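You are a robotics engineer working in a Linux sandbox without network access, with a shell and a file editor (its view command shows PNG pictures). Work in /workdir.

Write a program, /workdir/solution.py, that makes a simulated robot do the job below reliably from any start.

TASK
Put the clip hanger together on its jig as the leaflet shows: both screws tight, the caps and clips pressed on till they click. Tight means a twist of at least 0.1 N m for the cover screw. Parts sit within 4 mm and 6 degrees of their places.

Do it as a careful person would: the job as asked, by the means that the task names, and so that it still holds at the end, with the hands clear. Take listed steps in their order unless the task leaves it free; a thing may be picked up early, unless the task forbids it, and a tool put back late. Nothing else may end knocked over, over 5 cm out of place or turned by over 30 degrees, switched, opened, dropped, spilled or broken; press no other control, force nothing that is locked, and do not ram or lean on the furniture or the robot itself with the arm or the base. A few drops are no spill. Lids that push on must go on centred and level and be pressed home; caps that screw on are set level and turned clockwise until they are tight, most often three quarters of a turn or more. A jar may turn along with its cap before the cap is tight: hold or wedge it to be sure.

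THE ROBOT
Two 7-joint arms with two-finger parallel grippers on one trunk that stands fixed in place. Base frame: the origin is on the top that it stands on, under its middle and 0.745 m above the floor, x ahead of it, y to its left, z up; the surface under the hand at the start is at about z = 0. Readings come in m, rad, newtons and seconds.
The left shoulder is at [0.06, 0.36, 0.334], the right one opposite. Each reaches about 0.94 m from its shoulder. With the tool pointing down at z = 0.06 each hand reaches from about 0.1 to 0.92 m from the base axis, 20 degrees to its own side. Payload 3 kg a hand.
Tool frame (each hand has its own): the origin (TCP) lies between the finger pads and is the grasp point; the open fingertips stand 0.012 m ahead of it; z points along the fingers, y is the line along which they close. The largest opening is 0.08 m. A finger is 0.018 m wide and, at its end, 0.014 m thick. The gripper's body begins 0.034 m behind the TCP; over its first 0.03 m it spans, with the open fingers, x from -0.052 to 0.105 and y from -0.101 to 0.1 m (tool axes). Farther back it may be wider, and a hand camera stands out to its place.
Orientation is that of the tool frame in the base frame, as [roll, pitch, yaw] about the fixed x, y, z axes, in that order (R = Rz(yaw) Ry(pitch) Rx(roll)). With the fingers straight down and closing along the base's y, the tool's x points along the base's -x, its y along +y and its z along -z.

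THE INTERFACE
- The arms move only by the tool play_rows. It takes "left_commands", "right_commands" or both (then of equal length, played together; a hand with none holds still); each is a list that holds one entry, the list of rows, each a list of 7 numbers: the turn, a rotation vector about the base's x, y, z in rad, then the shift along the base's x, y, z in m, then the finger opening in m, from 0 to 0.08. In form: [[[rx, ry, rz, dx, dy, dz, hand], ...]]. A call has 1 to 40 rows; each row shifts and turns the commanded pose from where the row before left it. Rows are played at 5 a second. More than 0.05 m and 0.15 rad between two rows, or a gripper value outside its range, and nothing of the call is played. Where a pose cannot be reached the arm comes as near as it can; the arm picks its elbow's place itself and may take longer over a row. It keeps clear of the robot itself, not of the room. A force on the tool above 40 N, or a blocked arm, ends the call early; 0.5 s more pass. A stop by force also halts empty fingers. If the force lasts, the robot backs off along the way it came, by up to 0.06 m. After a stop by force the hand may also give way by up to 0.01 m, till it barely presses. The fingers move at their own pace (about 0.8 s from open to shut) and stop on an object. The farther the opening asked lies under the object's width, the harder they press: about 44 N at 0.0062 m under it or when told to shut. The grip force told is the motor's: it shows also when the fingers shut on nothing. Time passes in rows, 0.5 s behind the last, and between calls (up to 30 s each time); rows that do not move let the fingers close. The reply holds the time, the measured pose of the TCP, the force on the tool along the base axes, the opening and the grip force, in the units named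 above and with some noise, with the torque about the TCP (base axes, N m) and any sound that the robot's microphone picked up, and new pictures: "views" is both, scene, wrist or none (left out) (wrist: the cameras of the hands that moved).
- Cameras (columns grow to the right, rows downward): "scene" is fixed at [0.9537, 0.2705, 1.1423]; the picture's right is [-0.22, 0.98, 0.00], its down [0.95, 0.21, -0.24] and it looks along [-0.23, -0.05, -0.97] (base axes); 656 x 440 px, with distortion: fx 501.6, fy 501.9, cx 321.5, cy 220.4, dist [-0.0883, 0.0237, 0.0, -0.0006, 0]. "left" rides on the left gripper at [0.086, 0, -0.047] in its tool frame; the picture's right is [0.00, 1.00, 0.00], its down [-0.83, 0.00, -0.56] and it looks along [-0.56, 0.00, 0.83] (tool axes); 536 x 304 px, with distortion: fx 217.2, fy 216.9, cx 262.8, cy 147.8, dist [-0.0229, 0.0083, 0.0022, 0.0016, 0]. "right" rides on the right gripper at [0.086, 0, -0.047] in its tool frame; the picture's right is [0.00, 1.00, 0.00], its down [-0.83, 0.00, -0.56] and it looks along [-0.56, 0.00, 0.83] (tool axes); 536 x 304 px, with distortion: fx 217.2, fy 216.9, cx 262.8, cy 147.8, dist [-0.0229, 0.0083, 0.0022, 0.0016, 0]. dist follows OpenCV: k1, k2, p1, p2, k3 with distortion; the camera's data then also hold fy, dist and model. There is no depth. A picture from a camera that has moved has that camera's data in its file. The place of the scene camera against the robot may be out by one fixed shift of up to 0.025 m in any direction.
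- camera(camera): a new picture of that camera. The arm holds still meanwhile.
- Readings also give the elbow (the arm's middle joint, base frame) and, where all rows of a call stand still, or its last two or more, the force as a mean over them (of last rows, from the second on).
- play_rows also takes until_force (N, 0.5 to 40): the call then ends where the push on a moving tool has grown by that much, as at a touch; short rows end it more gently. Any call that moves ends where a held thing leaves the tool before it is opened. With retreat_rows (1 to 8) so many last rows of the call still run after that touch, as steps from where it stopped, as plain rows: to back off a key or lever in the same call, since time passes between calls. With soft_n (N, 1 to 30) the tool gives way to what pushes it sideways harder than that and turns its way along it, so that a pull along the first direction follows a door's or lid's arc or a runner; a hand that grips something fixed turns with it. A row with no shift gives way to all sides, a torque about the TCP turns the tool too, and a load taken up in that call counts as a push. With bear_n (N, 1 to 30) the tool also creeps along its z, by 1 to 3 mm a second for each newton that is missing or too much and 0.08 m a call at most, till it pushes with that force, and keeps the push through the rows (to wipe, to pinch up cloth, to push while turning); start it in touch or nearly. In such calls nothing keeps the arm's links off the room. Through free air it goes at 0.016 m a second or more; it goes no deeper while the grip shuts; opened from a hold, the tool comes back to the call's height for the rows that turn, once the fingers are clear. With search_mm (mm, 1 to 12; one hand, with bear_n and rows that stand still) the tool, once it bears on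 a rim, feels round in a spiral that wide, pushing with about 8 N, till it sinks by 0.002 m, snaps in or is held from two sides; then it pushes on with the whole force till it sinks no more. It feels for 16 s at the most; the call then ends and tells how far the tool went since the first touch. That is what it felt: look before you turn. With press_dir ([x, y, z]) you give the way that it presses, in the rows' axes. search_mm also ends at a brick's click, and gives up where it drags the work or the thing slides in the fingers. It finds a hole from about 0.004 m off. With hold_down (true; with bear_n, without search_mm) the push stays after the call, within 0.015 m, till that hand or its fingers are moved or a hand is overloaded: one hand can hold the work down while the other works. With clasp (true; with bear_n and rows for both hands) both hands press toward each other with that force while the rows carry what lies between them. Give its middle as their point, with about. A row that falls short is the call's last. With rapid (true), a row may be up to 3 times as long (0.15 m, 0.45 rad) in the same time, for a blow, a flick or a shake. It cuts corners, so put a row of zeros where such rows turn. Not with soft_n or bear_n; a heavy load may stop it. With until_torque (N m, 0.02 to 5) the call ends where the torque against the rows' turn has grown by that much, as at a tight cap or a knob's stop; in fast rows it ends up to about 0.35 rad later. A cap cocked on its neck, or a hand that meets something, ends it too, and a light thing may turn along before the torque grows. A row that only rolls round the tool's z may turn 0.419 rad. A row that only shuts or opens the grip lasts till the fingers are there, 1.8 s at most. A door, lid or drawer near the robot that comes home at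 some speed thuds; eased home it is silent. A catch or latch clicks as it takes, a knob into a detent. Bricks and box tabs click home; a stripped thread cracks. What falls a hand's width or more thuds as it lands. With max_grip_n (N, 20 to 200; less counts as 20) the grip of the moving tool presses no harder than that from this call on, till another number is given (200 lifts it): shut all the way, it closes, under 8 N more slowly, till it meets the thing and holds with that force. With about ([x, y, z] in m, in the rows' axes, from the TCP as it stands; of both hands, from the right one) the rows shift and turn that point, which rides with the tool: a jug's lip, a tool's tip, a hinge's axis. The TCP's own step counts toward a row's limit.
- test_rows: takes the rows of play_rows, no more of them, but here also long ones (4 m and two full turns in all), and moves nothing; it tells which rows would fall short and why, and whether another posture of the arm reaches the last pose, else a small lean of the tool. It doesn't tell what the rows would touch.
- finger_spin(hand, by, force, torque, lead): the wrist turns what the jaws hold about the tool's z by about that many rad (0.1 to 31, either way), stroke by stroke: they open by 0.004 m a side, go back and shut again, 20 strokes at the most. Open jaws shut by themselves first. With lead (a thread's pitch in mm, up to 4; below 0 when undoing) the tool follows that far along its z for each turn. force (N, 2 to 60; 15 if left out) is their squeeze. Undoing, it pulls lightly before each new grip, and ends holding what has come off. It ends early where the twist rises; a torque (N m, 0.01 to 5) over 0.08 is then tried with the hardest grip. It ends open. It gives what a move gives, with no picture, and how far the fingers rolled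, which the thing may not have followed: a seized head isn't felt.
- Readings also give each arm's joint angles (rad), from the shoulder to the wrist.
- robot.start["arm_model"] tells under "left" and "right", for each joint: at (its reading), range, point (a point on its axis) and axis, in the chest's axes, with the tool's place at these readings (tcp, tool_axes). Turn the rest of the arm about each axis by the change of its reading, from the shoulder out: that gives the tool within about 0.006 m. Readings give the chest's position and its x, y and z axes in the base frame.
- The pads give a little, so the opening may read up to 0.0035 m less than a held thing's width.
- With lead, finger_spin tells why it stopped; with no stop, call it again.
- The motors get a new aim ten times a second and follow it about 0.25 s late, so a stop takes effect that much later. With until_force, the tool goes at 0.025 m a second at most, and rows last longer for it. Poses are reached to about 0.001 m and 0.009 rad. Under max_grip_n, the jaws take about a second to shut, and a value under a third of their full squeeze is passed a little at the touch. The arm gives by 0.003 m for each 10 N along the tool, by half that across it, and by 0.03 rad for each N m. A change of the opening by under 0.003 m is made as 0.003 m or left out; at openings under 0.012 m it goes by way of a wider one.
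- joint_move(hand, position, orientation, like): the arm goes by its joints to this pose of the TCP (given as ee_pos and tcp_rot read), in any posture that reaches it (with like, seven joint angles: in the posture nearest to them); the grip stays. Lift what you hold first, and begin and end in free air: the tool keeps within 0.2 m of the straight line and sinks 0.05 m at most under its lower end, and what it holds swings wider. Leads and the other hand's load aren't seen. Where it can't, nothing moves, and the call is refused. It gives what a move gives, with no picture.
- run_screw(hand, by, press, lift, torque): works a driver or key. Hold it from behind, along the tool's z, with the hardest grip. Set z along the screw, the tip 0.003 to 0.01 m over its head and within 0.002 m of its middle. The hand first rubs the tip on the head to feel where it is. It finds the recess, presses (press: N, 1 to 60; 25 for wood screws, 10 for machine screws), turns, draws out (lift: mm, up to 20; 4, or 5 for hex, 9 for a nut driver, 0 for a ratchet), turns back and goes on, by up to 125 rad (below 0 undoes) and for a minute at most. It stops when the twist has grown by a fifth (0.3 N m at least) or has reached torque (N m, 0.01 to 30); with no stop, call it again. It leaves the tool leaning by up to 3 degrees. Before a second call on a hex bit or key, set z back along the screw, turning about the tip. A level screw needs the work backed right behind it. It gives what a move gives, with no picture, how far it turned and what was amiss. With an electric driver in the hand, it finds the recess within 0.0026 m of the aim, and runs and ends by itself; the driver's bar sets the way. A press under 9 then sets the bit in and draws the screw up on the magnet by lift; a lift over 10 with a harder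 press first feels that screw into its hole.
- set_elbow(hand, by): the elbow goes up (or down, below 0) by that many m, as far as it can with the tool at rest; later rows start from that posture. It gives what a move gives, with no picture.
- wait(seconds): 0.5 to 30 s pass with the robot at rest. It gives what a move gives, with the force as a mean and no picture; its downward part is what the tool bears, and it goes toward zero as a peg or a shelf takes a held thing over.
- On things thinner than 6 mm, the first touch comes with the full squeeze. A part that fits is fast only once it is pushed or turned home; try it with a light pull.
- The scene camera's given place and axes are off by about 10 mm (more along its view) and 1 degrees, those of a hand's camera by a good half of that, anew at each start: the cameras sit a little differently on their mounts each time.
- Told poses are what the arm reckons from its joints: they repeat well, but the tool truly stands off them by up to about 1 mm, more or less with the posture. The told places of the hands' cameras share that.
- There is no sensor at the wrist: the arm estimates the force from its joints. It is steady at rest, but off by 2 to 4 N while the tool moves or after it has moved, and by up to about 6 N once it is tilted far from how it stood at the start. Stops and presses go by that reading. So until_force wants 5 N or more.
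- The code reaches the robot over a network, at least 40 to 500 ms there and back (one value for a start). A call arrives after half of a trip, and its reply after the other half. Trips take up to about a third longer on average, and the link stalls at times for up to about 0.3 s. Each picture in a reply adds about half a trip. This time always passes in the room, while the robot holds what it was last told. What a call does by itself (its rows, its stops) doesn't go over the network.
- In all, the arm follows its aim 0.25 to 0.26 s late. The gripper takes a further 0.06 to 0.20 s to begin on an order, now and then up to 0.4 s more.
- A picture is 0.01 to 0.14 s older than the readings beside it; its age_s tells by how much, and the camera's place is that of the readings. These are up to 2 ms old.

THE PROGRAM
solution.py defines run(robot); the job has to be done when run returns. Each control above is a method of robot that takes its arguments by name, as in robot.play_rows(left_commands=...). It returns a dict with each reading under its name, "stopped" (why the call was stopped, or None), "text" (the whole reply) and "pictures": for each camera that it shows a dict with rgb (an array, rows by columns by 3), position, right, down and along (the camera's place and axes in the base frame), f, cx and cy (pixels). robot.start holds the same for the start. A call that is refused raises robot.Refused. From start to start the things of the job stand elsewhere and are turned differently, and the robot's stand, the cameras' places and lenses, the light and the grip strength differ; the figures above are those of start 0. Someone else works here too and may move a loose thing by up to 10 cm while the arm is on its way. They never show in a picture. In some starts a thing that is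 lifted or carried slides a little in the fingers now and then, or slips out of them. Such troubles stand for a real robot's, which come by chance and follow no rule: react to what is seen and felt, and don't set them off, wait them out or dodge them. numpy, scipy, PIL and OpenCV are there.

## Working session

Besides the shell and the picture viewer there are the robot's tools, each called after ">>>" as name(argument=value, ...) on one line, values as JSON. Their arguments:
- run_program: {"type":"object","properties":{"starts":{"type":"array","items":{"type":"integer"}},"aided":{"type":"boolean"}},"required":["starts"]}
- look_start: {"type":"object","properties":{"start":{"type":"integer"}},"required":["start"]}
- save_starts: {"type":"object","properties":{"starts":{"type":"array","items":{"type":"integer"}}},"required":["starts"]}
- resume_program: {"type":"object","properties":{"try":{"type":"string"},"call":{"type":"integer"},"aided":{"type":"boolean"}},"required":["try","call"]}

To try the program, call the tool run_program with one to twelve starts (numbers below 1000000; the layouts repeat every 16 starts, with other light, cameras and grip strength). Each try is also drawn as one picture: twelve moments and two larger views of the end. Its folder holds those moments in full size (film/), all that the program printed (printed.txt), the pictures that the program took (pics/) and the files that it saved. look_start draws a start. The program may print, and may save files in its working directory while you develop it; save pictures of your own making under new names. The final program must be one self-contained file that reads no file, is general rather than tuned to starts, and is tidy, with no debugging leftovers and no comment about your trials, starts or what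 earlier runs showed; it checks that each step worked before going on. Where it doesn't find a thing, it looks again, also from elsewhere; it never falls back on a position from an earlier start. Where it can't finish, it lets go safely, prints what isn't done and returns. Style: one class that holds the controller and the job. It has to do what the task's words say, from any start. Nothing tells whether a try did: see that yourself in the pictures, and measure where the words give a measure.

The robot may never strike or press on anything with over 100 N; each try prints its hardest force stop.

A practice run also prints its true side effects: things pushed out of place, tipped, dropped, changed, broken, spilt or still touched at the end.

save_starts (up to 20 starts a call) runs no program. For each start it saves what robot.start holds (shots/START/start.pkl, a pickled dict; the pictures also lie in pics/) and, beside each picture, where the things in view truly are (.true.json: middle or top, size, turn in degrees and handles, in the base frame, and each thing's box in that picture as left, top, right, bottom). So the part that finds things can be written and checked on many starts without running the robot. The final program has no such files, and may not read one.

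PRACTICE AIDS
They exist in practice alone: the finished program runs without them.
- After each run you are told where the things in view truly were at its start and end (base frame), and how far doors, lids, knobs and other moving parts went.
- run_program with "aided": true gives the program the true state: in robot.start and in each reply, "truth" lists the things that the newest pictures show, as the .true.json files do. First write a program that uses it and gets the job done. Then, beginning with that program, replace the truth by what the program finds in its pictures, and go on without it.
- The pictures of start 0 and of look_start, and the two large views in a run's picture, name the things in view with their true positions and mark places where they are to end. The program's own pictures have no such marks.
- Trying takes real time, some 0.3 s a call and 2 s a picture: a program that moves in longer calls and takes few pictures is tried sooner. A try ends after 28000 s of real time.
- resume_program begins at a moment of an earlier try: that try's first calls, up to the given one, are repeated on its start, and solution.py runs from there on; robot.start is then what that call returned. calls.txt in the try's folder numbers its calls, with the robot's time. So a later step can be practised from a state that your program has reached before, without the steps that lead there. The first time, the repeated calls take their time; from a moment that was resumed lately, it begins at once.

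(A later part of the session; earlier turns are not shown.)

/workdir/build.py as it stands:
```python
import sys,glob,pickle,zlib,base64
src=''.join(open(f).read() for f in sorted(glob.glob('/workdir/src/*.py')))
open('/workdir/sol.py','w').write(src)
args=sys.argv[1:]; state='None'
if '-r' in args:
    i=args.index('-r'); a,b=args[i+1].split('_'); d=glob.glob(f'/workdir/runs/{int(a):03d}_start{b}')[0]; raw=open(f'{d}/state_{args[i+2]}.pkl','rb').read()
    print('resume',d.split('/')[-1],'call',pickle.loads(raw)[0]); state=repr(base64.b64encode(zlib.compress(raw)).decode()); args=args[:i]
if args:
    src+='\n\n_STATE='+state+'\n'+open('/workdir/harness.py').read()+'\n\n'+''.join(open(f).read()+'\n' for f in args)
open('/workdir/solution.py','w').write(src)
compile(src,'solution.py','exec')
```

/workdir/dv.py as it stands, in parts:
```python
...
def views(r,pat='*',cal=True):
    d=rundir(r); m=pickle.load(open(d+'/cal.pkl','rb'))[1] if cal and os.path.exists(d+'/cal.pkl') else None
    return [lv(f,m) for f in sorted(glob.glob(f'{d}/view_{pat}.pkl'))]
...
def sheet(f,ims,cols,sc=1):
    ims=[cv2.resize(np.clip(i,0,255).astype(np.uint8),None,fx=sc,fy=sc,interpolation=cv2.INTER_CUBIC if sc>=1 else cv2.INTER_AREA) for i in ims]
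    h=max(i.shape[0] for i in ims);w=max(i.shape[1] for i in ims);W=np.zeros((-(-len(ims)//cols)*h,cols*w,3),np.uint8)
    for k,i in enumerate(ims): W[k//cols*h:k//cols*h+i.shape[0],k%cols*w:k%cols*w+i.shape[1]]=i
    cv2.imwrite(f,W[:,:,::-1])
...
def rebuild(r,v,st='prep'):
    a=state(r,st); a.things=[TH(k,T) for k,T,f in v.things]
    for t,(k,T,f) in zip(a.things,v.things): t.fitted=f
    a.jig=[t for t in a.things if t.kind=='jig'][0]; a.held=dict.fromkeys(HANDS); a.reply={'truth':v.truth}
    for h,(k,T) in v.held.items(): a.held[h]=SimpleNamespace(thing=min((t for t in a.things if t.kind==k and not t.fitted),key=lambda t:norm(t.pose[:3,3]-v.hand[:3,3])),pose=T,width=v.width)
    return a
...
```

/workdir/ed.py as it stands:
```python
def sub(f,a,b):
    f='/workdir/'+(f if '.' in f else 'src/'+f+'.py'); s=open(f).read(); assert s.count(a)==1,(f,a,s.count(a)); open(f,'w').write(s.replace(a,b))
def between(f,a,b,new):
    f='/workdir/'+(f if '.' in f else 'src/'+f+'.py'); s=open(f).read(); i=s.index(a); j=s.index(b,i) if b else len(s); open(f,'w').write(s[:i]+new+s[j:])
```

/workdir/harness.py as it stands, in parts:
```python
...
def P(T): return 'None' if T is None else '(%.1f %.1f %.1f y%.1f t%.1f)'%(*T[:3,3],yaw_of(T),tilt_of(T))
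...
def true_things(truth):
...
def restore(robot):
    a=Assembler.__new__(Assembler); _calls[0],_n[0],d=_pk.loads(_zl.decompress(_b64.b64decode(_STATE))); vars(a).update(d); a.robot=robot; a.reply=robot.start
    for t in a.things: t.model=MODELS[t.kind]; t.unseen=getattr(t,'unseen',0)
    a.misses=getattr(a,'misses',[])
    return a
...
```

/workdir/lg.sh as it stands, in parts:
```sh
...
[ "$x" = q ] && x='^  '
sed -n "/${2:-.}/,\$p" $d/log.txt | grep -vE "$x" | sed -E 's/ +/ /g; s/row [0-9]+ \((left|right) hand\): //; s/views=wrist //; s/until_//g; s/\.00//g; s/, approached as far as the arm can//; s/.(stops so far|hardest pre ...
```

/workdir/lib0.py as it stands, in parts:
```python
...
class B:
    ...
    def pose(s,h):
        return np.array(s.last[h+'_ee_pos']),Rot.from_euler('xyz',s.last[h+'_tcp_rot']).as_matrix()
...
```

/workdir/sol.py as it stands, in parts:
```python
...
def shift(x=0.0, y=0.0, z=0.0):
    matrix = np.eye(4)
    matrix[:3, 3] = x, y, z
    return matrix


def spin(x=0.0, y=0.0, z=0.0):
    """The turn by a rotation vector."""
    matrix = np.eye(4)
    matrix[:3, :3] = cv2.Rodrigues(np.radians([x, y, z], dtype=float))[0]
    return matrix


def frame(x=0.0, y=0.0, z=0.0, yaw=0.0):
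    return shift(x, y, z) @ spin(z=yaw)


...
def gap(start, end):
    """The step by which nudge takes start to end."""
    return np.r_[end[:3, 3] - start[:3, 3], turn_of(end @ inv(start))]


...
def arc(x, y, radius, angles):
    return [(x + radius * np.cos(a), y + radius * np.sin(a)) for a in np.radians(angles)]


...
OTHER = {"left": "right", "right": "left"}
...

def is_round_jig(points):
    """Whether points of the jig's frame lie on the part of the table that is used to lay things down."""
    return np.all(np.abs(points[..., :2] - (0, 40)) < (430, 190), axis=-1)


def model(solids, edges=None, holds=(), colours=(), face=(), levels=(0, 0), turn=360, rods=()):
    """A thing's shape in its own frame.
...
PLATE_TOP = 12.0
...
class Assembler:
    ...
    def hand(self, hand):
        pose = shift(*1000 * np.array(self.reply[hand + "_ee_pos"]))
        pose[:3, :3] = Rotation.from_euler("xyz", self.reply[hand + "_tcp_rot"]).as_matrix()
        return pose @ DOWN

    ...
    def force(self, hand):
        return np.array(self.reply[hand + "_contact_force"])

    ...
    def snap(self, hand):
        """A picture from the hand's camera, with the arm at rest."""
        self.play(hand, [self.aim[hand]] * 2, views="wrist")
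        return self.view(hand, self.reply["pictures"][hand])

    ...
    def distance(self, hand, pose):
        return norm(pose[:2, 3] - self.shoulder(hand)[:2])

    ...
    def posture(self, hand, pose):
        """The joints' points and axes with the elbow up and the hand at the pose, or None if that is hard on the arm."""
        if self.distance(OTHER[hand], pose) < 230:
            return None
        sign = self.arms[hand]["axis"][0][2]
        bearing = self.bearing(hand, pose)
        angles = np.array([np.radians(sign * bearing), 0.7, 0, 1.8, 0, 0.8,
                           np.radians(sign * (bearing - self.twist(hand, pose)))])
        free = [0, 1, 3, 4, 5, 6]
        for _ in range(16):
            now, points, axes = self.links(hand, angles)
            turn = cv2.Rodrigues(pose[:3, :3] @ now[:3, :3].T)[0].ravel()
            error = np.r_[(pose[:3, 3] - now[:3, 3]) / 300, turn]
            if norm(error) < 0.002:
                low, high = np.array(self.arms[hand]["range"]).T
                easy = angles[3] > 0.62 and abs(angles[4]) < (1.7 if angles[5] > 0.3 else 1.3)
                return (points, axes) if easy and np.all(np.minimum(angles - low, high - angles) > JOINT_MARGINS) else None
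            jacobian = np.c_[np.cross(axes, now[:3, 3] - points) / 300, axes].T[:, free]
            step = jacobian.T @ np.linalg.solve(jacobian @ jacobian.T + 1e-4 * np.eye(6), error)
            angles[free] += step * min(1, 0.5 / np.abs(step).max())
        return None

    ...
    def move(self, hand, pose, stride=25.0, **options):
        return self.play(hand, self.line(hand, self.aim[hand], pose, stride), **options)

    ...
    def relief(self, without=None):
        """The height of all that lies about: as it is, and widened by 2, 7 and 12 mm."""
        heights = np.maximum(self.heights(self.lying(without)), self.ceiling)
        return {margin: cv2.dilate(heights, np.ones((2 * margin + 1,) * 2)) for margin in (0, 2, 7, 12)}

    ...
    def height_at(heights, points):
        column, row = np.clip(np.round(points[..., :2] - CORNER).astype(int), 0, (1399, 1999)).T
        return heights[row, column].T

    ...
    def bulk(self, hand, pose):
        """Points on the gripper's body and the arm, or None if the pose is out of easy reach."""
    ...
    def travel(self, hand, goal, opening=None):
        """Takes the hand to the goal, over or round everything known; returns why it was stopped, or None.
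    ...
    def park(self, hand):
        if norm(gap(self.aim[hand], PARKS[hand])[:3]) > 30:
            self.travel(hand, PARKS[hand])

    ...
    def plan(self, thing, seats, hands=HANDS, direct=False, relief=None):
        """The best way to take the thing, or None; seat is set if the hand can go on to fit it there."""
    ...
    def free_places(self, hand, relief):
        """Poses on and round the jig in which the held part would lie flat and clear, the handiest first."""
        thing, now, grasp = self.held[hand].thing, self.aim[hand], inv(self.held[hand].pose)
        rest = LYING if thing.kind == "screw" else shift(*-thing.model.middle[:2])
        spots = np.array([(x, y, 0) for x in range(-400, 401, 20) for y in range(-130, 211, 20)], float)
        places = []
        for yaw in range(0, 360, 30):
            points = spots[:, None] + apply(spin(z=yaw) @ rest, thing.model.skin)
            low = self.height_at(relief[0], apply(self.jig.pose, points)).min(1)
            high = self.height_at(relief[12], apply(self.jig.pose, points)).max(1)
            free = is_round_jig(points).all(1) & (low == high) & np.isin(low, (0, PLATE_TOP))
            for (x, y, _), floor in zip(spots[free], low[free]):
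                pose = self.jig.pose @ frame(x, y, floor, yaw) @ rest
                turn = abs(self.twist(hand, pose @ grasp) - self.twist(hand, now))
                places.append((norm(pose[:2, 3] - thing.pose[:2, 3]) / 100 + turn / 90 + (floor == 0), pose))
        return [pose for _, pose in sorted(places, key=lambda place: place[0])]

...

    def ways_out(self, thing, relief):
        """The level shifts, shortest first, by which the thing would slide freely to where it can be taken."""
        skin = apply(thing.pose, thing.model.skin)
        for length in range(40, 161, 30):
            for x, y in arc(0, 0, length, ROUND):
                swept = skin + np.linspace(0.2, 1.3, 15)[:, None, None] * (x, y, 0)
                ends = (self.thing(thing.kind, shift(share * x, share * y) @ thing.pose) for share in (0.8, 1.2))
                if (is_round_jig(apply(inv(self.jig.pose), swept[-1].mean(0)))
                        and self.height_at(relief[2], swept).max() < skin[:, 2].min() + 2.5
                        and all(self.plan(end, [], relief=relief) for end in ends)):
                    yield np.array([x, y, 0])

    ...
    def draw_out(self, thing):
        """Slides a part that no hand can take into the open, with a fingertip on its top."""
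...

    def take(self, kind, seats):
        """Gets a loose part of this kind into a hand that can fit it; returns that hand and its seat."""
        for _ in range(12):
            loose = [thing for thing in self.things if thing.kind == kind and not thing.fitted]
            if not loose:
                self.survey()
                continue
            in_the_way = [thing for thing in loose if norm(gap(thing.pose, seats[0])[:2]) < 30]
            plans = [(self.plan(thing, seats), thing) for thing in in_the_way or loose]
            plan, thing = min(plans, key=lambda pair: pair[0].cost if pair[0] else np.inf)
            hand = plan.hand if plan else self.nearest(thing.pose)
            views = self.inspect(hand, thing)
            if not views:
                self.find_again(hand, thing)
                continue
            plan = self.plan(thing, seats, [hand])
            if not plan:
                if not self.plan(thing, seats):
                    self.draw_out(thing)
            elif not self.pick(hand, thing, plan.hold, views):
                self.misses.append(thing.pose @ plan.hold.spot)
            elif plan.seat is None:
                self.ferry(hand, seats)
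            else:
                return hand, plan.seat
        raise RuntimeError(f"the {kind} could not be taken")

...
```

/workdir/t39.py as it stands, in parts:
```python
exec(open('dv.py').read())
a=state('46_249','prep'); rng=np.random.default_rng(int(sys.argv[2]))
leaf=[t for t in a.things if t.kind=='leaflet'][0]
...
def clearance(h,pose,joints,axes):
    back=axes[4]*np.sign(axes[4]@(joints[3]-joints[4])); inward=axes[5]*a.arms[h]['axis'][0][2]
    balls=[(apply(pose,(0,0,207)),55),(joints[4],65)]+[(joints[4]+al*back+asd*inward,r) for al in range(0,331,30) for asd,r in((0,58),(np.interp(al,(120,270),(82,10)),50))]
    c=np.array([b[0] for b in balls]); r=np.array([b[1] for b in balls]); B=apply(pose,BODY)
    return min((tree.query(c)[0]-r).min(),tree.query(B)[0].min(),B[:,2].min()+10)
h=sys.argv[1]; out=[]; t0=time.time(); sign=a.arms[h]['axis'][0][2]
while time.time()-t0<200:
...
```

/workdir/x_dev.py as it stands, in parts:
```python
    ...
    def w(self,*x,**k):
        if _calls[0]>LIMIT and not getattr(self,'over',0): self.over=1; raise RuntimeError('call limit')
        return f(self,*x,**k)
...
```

>>> resume_program(try="048_start249", call=712, aided=true)

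```text
start 249: the program ran to its end; ended at 1798 s after 104 calls; force stops 2, the hardest at 45 N; side effects: none; picture: runs/052_start249/film.png
truly, at the start (base frame, m): pinned yoke middle [0.461, -0.384, 0.02], turned 164.0 degrees; brass hook middle [0.294, -0.452, 0.01], turned -35.0 degrees; left hanger arm middle [0.437, -0.232, 0.017], turned 153.0 degrees; right hanger arm middle [0.475, 0.269, 0.017], turned 11.0 degrees; yoke cover middle [0.312, -0.34, 0.021], turned 164.0 degrees; cranked trouser bar middle [0.413, 0.386, 0.008], turned 179.0 degrees; cover screw middle [0.567, -0.337, 0.004], turned -158.0 degrees; domed cap middle [0.54, 0.103, 0.008], turned 58.0 degrees; trouser clip middle [0.47, 0.557, 0.007], turned 165.0 degrees; domed cap middle [0.279, 0.542, 0.008], turned 73.0 degrees; trouser clip middle [0.167, 0.211, 0.007], turned -133.0 degrees; fittings board middle [0.38, -0.401, 0.009], turned 74.0 degrees; leaflet middle [0.194, -0.058, 0.133], turned 90.0 degrees
truly, at the end (base frame, m): pinned yoke middle [0.415, 0.02, 0.024], turned 90.0 degrees; brass hook middle [0.37, 0.02, 0.023], turned 90.0 degrees; left hanger arm middle [0.443, -0.077, 0.033], turned 90.0 degrees; right hanger arm middle [0.443, 0.116, 0.033], turned 90.0 degrees; yoke cover middle [0.415, 0.019, 0.032], turned -90.0 degrees; cranked trouser bar middle [0.486, 0.019, 0.038], turned 90.0 degrees; domed cap middle [0.474, 0.186, 0.05], turned 29.0 degrees; trouser clip middle [0.512, 0.104, 0.039], turned 90.0 degrees; domed cap middle [0.474, -0.147, 0.05], turned -18.0 degrees; trouser clip middle [0.166, 0.205, 0.007], turned -132.0 degrees; fittings board middle [0.38, -0.401, 0.009], turned 74.0 degrees; stubby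 screwdriver middle [0.209, 0.469, 0.052], turned -61.0 degrees; screwdriver stand middle [0.208, 0.471, 0.019], turned 123.0 degrees
Stopped: call limit. Not done: left clip.
[] 816 calls 186s real
```

```bash
cd /workdir; grep -E " drag |^inspect|travel.*reach|limit" runs/052_start249/log.txt | sed -E 's/ +/ /g; s/hand out of reach, approached as far as the arm can//; s/row [0-9]+ //g' | grep -v "z=43\|43\.[0-9] y" | cut -c1-200 | head -30
```

```text
inspect left clip(172.7 203.0 0.0 y-133.3 t0.0) -> [v102] 
 #725 1589s drag l (175.1 282.8 38.2 y-0.5 t45.3) w79.9 F [0. 3. 1.] q0.2/631 {'left ': "(row 12: the arm would meet the robot's body; short by 0.007 m and 0.0 rad)"}
 #729 1601s drag l (222.6 207.0 38.1 y74.9 t51.9) w79.9 F [-1. 2. 0.] q0.2/622 {'left ': "(row 14: the arm would meet the robot's body; short by 0.009 m and 0.0 rad)"}
 #730 1605s drag l (324.8 267.4 44.2 y75.2 t51.9) w79.9 F [-0. 1. 0.] q0.0/614 
 #733 1614s drag l (175.5 282.9 39.5 y0.2 t52.0) w79.9 F [-3. 3. 1.] q0.1/620 {'left ': "(row 12: the arm would meet the robot's body; short by 0.006 m and 0.0 rad)"}
 #736 1624s drag l (212.2 214.9 38.8 y59.8 t51.8) w79.9 F [-1. 0. 1.] q0.2/623 {'left ': "(row 13: the arm would meet the robot's body; short by 0.009 m and 0.0 rad)"}
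 #737 1628s drag l (306.6 267.8 42.6 y59.9 t51.9) w79.9 F [-1. 1. 1.] q0.0/612 
 #739 1632s drag l (220.4 221.8 37.7 y65.2 t51.9) w79.9 F [-2. 2. 1.] q0.2/622 {'left ': "(row 12: the arm would meet the robot's body; short by 0.008 m and 0.0 rad)"}
 #742 1641s drag l (215.7 203.3 38.3 y69.9 t52.0) w79.9 F [-0. 3. 2.] q0.2/623 
 #743 1644s drag l until_f=8 (215.8 203.0 28.8 y70.0 t52.1) w79.9 F [-0. 1. 2.] q0.2/614 (left hand): TOUCH 
 #744 1645s drag l (215.5 202.8 27.9 y70.4 t52.2) w79.9 F [-0. 2. 16.] q0.2/612 
 #745 1652s drag l (267.6 233.2 25.1 y66.1 t54.1) w75.2 F [1. 1. 1.] q0.1/604 (left hand): the force on the tool passed its limit at 44 N (the readings are from after the stop) 
 #746 1653s drag l (270.1 235.5 27.0 y65.1 t54.7) w75.2 F [-2. 2. 0.] q0.1/602 (left hand): the force on the tool passed its limit at 45 N (the readings are from after the stop) 
inspect right clip(285.3 268.0 0.0 y-133.3 t0.0) -> [] 
inspect left clip(171.9 197.6 0.0 y-132.8 t0.0) -> [v105] 
 #779 1723s drag l (217.1 215.5 37.9 y65.1 t51.8) w79.9 F [-1. 1. 1.] q-0.2/623 {'left ': "(row 12: the arm would meet the robot's body; short by 0.008 m and 0.0 rad)"}
 #784 1733s drag l (220.5 203.7 38.2 y74.9 t52.1) w79.9 F [-1. 1. -1.] q-0.2/622 {'left ': "(row 14: the arm would meet the robot's body; short by 0.006 m and 0.0 rad)"}
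 #785 1737s drag l (327.9 266.2 42.5 y75.0 t51.8) w79.9 F [-2. 1. 2.] q-0.4/612 
inspect left clip(172.7 197.8 -0.0 y-132.7 t0.0) -> [v106] 
 #805 1774s drag l (217.3 214.3 37.9 y65.2 t52.2) w79.9 F [-0. 2. 1.] q-0.2/622 {'left ': "(row 11: the arm would meet the robot's body; short by 0.008 m and 0.0 rad)"}
 #806 1778s drag l (306.0 268.0 44.2 y64.6 t52.3) w79.9 F [-2. 1. 1.] q-0.3/613 
 #810 1785s drag l (221.5 205.7 39.8 y74.8 t51.9) w79.9 F [-2. 1. 2.] q-0.1/624 {'left ': "(row 14: the arm would meet the robot's body; short by 0.007 m and 0.0 rad)"}
 #811 1789s drag l (328.2 264.5 42.2 y74.9 t51.9) w79.9 F [-1. 3. 1.] q-0.3/611 
```

```bash
cd /workdir && cat > x_drag.py <<'E'
def run(robot):
    a=restore(robot); a.reply=robot.start; h='left'; a.aim[h]=a.hand(h); a.aim['right']=a.hand('right'); a.opening[h]=80
    def show(t):
        v=a.snap(h); print(t,P(a.hand(h)),a.force(h).round(),[(p.round(1),x['yaw'],x['tilt']) for k,T,p,x in true_things(a.reply.get('truth')) if k=='clip' and p[0]<400])
    show('start')
    a.move(h,shift(z=-2.5)@a.aim[h],1); show('press')
    for d in (-43,-43,-43,-10,-10,10,10):
        a.move(h,shift(*arc(0,0,6,[d])[0])@a.aim[h],1.5); show(d)
    a.move(h,shift(z=10)@a.aim[h],3); show('up')
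E
python3 build.py x_drag.py -r 48_249 clip1
```

```text
resume 048_start249 call 712
```

>>> resume_program(try="052_start249", call=743, aided=true)

```text
start 249: the program ran to its end; ended at 1669 s after 19 calls; force stops 0; side effects: none; picture: runs/053_start249/film.png
truly, at the start (base frame, m): pinned yoke middle [0.461, -0.384, 0.02], turned 164.0 degrees; brass hook middle [0.294, -0.452, 0.01], turned -35.0 degrees; left hanger arm middle [0.437, -0.232, 0.017], turned 153.0 degrees; right hanger arm middle [0.475, 0.269, 0.017], turned 11.0 degrees; yoke cover middle [0.312, -0.34, 0.021], turned 164.0 degrees; cranked trouser bar middle [0.413, 0.386, 0.008], turned 179.0 degrees; cover screw middle [0.567, -0.337, 0.004], turned -158.0 degrees; domed cap middle [0.54, 0.103, 0.008], turned 58.0 degrees; trouser clip middle [0.47, 0.557, 0.007], turned 165.0 degrees; domed cap middle [0.279, 0.542, 0.008], turned 73.0 degrees; trouser clip middle [0.167, 0.211, 0.007], turned -133.0 degrees; fittings board middle [0.38, -0.401, 0.009], turned 74.0 degrees; leaflet middle [0.194, -0.058, 0.133], turned 90.0 degrees
truly, at the end (base frame, m): pinned yoke middle [0.415, 0.02, 0.024], turned 90.0 degrees; brass hook middle [0.37, 0.02, 0.023], turned 90.0 degrees; left hanger arm middle [0.443, -0.077, 0.033], turned 90.0 degrees; right hanger arm middle [0.443, 0.116, 0.033], turned 90.0 degrees; yoke cover middle [0.415, 0.019, 0.032], turned -90.0 degrees; cranked trouser bar middle [0.486, 0.019, 0.038], turned 90.0 degrees; domed cap middle [0.474, 0.186, 0.05], turned 29.0 degrees; trouser clip middle [0.512, 0.104, 0.039], turned 90.0 degrees; domed cap middle [0.474, -0.147, 0.05], turned -18.0 degrees; trouser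 clip middle [0.166, 0.208, 0.007], turned -134.0 degrees; leaflet middle [0.194, -0.058, 0.133], turned 90.0 degrees; screwdriver stand middle [0.208, 0.471, 0.019], turned 123.0 degrees; stubby screwdriver middle [0.209, 0.469, 0.052], turned -61.0 degrees; fittings board middle [0.38, -0.401, 0.009], turned 74.0 degrees
start (215.7 203.1 28.9 y69.9 t52.1) [-0.  1.  2.] [(array([167., 211.,   7.]), -133.0, 0)]
press (215.6 203.4 28.4 y70.3 t52.2) [-0.  1. 11.] [(array([167., 211.,   7.]), -133.0, 0)]
-43 (220.1 199.2 28.1 y70.3 t52.2) [ 0.  2. 11.] [(array([167., 211.,   7.]), -133.0, 0)]
-43 (224.9 195.0 28.3 y70.3 t52.2) [ 1.  3. 15.] [(array([167., 211.,   7.]), -133.0, 0)]
-43 (228.8 191.1 27.8 y70.3 t52.2) [-1.  2. 10.] [(array([167., 211.,   7.]), -133.0, 0)]
-10 (235.0 190.0 28.1 y70.2 t52.2) [-2.  1. 10.] [(array([167., 211.,   7.]), -133.0, 0)]
-10 (239.7 188.4 27.8 y70.7 t52.3) [-4. -0. 12.] [(array([169., 209.,  11.]), -133.0, 11)]
10 (247.4 189.8 28.2 y70.4 t52.2) [ 2. -0. 10.] [(array([177., 209.,  21.]), -124.0, 40)]
10 (252.8 190.8 26.1 y70.0 t52.1) [-1.  1.  2.] [(array([166., 208.,   7.]), -134.0, 0)]
up (252.4 190.8 36.2 y70.0 t52.1) [-1.  2.  0.] [(array([166., 208.,   7.]), -134.0, 0)]
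```

```bash
cd /workdir && cat > x_drag.py <<'E'
def run(robot):
    a=restore(robot); a.reply=robot.start
    a.park('left'); a.travel('right',frame(380,230,200,-90+0))
    def test(h,poses):
        tr=[a.aim[h]]+poses; rows=[[*map(float,np.radians(s[3:])),*map(float,s[:3]/1000),.05] for s in(gap(x,y) for x,y in zip(tr,tr[1:]))]
        r=robot.test_rows(**{h+'_commands':[rows]}); return r['text']
    print(P(a.hand('right')),np.round(a.reply['right_joint angles'],2))
    first=True
    for yaw,lean,roll,s in [(-90,0,0,0),(-90,-15,0,0),(-90,-15,0,20),(-100,-10,0,20),(-90,-10,-10,20),(-90,-10,10,20),(-75,-10,0,20)]:
        p=frame(167+s*.73,210-s*.68,5,yaw)@spin(y=lean)@spin(x=roll)@shift(z=12)
        t=test('right',[shift(100,0,60)@p,shift(z=40)@p,p]); 
        print(yaw,lean,roll,s,P(p),p[:3,2].round(2),t[:500] if first else t[:230]); first=False
E
python3 build.py x_drag.py -r 48_249 clip1; cat > t43.py <<'E'
exec(open('dv.py').read())
im=cv2.imread(glob.glob('shots/9/pics/*scene.png')[0])[:,:,::-1]
vs=[v for v in views('48_249','*') if 'findagain' in v.name]
sheet('v/a.png',[cv2.resize(im[20:220,130:430],None,fx=2,fy=2),vs[-1].raw],2,1)
E
python3 t43.py
```

```text
resume 048_start249 call 712
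```

>>> resume_program(try="048_start249", call=712, aided=true)

```text
start 249: the program ran to its end; ended at 1587 s after 18 calls; force stops 0; side effects: none; picture: runs/054_start249/film.png
truly, at the start (base frame, m): pinned yoke middle [0.461, -0.384, 0.02], turned 164.0 degrees; brass hook middle [0.294, -0.452, 0.01], turned -35.0 degrees; left hanger arm middle [0.437, -0.232, 0.017], turned 153.0 degrees; right hanger arm middle [0.475, 0.269, 0.017], turned 11.0 degrees; yoke cover middle [0.312, -0.34, 0.021], turned 164.0 degrees; cranked trouser bar middle [0.413, 0.386, 0.008], turned 179.0 degrees; cover screw middle [0.567, -0.337, 0.004], turned -158.0 degrees; domed cap middle [0.54, 0.103, 0.008], turned 58.0 degrees; trouser clip middle [0.47, 0.557, 0.007], turned 165.0 degrees; domed cap middle [0.279, 0.542, 0.008], turned 73.0 degrees; trouser clip middle [0.167, 0.211, 0.007], turned -133.0 degrees; fittings board middle [0.38, -0.401, 0.009], turned 74.0 degrees; leaflet middle [0.194, -0.058, 0.133], turned 90.0 degrees
truly, at the end (base frame, m): pinned yoke middle [0.415, 0.02, 0.024], turned 90.0 degrees; brass hook middle [0.37, 0.02, 0.023], turned 90.0 degrees; left hanger arm middle [0.443, -0.077, 0.033], turned 90.0 degrees; right hanger arm middle [0.443, 0.116, 0.033], turned 90.0 degrees; yoke cover middle [0.415, 0.019, 0.032], turned -90.0 degrees; cranked trouser bar middle [0.486, 0.019, 0.038], turned 90.0 degrees; cover screw middle [0.415, -0.004, 0.031], turned -149.0 degrees; cover screw middle [0.415, 0.044, 0.031], turned -148.0 degrees; domed cap middle [0.474, 0.186, 0.05], turned 29.0 degrees; trouser clip middle [0.512, 0.104, 0.039], turned 90.0 degrees; domed cap middle [0.474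, -0.147, 0.05], turned -18.0 degrees; trouser clip middle [0.167, 0.211, 0.007], turned -133.0 degrees; stubby screwdriver middle [0.209, 0.469, 0.052], turned -61.0 degrees; screwdriver stand middle [0.208, 0.471, 0.019], turned 123.0 degrees; leaflet middle [0.194, -0.058, 0.133], turned 90.0 degrees
(378.8 231.2 200.9 y-90.4 t0.2) [ 1.08  0.51 -0.    1.7   0.    0.93 -3.63]
-90 0 0 0 (167.0 210.0 17.0 y-90.0 t0.0) [0. 0. 1.] right hand would fall short: row 3 (row 3: the arm would meet the robot's body; short by 0.027 m and 0.0 rad; no clear posture reaches the last pose from here; it does with the tool turned by [0.0, 0.262, 0.0] rad about the base axes)
-90 -15 0 0 (167.0 213.1 16.6 y-90.0 t15.0) [-0.    0.26  0.97] right hand would fall short: row 2, 3 (row 2: the arm would meet the robot's body; short by 0.027 m and 0.0 rad; no clear posture reaches the last pose from here; it does with the tool turned by [0.192, 0.175, -0.052] rad about th
-90 -15 0 20 (181.6 199.5 16.6 y-90.0 t15.0) [-0.    0.26  0.97] right hand would fall short: row 2, 3 (row 2: the arm would meet the other arm; short by 0.006 m and 0.0 rad; no clear posture reaches the last pose from here; it does with the tool turned by [0.0, 0.244, -0.07] rad about the base
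-100 -10 0 20 (182.0 198.5 16.8 y-100.0 t10.0) [0.03 0.17 0.98] every row is in reach
-90 -10 -10 20 (183.7 198.5 16.6 y-90.9 t14.1) [0.17 0.17 0.97] every row is in reach
-90 -10 10 20 (179.5 198.5 16.6 y-89.1 t14.1) [-0.17  0.17  0.97] right hand would fall short: row 2, 3 (row 2: the arm would meet the other arm; short by 0.051 m and 0.0 rad; no clear posture reaches the last pose from here; it does with the tool turned by [0.0, 0.262, -0.052] rad about the bas
-75 -10 0 20 (181.1 198.4 16.8 y-75.0 t10.0) [-0.04  0.17  0.98] right hand would fall short: row 2, 3 (row 2: the arm would meet the other arm; short by 0.016 m and 0.0 rad; no clear posture reaches the last pose from here; it does with the tool turned by [-0.07, 0.244, -0.052] rad about the b
```

View /workdir/v/a.png

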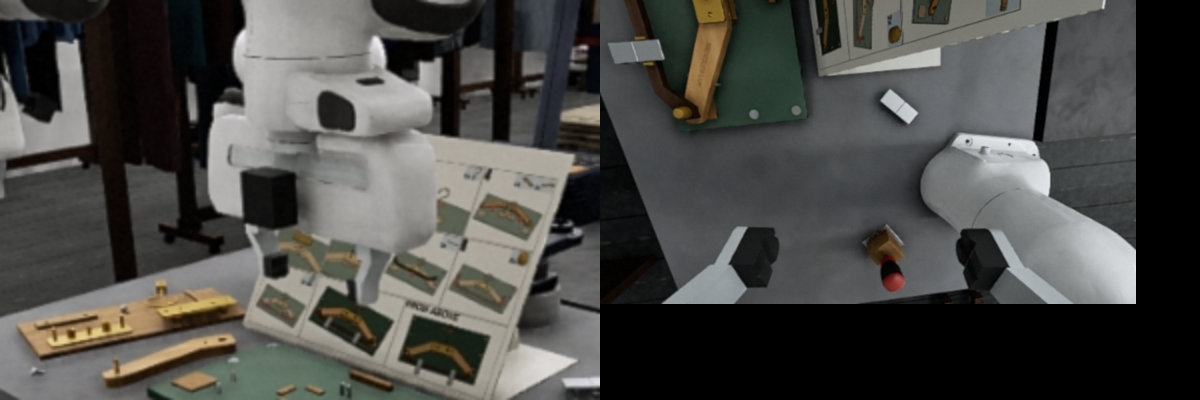

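```bash
cd /workdir
cat > e1.py <<'E'
from ed import *
between('h_pick','    def ways_out','    def take(','')
sub('h_pick','''            if not plan:
                if not self.plan(thing, seats):
                    self.draw_out(thing)
            elif not self.pick''','''            if not plan:
                continue
            if not self.pick''')
sub('e_robot',"if self.distance(OTHER[hand], pose) < 230:","if self.distance(OTHER[hand], pose) < np.interp(pose[2, 3], (80, 200), (190, 280)):")
sub('b_models','''def is_round_jig(points):
    """Whether points of the jig's frame lie on the part of the table that is used to lay things down."""
    return np.all(np.abs(points[..., :2] - (0, 40)) < (430, 190), axis=-1)


''','')
sub('h_pick',"free = is_round_jig(points).all(1) & (low == high) & np.isin(low, (0, PLATE_TOP))","""inside = np.all(np.abs(points[..., :2] - (0, 40)) < (430, 190), axis=(1, 2))
            free = inside & (low == high) & np.isin(low, (0, PLATE_TOP))""")
E
python3 e1.py && python3 build.py; cat > t43.py <<'E'
exec(open('t39.py').read().split('h=sys.argv[1]')[0].replace('int(sys.argv[2])','1').replace('>.1)','>-1)'))
v=[v for v in views('48_249','10[2]*')][0]; a=rebuild('48_249',v,'clip1')
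th=[t for t in a.things if t.kind=='clip' and not t.fitted][0]; rel=a.relief(th)
for yaw in (-110,-100,-90,-80):
 for s in (0,20):
  o=[]
  for lean,roll in product((-5,-10,-15),(0,-10,-15)):
    p=frame(167+s*.73,210-s*.68,5,yaw)@spin(y=lean)@spin(x=roll)@shift(z=12); b=a.bulk('right',p)
    if b is None: o.append('-'); continue
    d=a.height_at(rel[7],b)-b[:,2]; po=a.posture('right',p); w=b[d.argmax()]
    o.append('%d%s/%d'%(d.max(),'' if d.max()<-4 else ('B' if w[1]>250 else 'L')+'%d'%w[2],clearance('right',p,*po)))
  print(yaw,s,*o)
E
python3 t43.py
```

```text
-110 0 - - - - - - - - -
-110 20 207L64/-57 195L66/-49 182L65/-42 203L68/-51 177L70/-37 177L70/-30 175L72/-39 174L74/-27 174L74/-19
-100 0 - - - - - - - - -
-100 20 198L63/-58 182L66/-46 168L65/-37 193L68/-53 164L70/-37 165L68/-28 189L72/-41 160L74/-26 160L74/-17
-90 0 - - - - - - - - -
-90 20 184L63/-59 169L65/-45 - 181L66/-56 166L68/-38 152L68/-27 175L72/-44 160L74/-27 146L74/-16
-80 0 - - - - - - - - -
-80 20 218L53/-59 - - 216L55/-58 - - 162L72/-48 146L74/-28 -
```

```bash
cd /workdir && cat > e1.py <<'E'
from ed import *
sub('e_robot',"np.interp(pose[2, 3], (80, 200), (190, 280)):","260:")
E
python3 e1.py && python3 build.py && python3 sim.py 9 6 | cut -c1-200; python3 build.py x_dev.py; cat an.py | head -40
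```

```text
9  yo:r ho:r19l ri:l le:r co:r19l sc:rl45 sc:? ba:l ca:l ca:l10l cl:l cl:FAIL(174.3 204.2 0.0 y-133.0 t0.0)
6  yo:rl ho:l ri:l le:l co:l sc:r45l45 sc:rr45r45l45(40s) ba:l ca:l ca:l10l cl:l cl:l
import sys,re,glob
for d in sorted(glob.glob('/workdir/runs/%03d_*'%int(sys.argv[1]))):
    if len(sys.argv)>2 and d.split('start')[1] not in sys.argv[2:]: continue
    o=[]; n=0; low=999
    for l in open(d+'/log.txt'):
        m=re.match(r'\s+#(\d+) \d+s (\w+)',l)
        if m:
            n=int(m[1]); w=m[2]
            for p,t in(('left the tool','SLIP'),('leant','LEANT'),('blocked','BLOCKED'),('force on the tool (was|rose|exceeded|went)|over 40|above 40','FORCE'),('stretched','STRETCH'),('joint . at its end','JOINT'),('meet the','MEET'),('thud','THUD'),('crack','CRACK')):
                if re.search(p,l) and w!='raiseelbow': o.append('%s@%d'%(t,n))
            if 'snap' in l and 'heard' in l: o.append('snap%s'%re.search(r'F \[.*?(\S+)\]',l)[1])
            continue
        if l.startswith('STEP'): o.append('|'+l.split()[1][:5].replace('screw','s')+l.strip()[-1]*l.strip()[-1].isdigit()+'@%d'%n)
        elif l.startswith('inspect') and '-> []' in l: o.append('unseen@%d'%n)
        elif re.match('(pick|insert|check|run_down|snap_on) ',l) and '-> False' in l: o.append('no%s@%d'%(l.split()[0],n))
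        elif l.startswith('find_again'): o.append('again')
        elif l.startswith('survey') and o: o.append('survey')
        elif l.startswith('ferry'): o.append('f')
        elif l.startswith('feel'): o.append('~%.0f'%float(l.split('-> ')[1].split()[0]))
        elif l.startswith('lower') and l.split(' -> ')[0].split()[-1]=='4': 
            h=float(l.split('-> ')[1].split()[0]); o.append('v%.0f'%h) if abs(h)>1.5 else 0
    s=' '.join(o)
    print(d.split('start')[1],n,s[:int(__import__('os').environ.get('W',520))])
```

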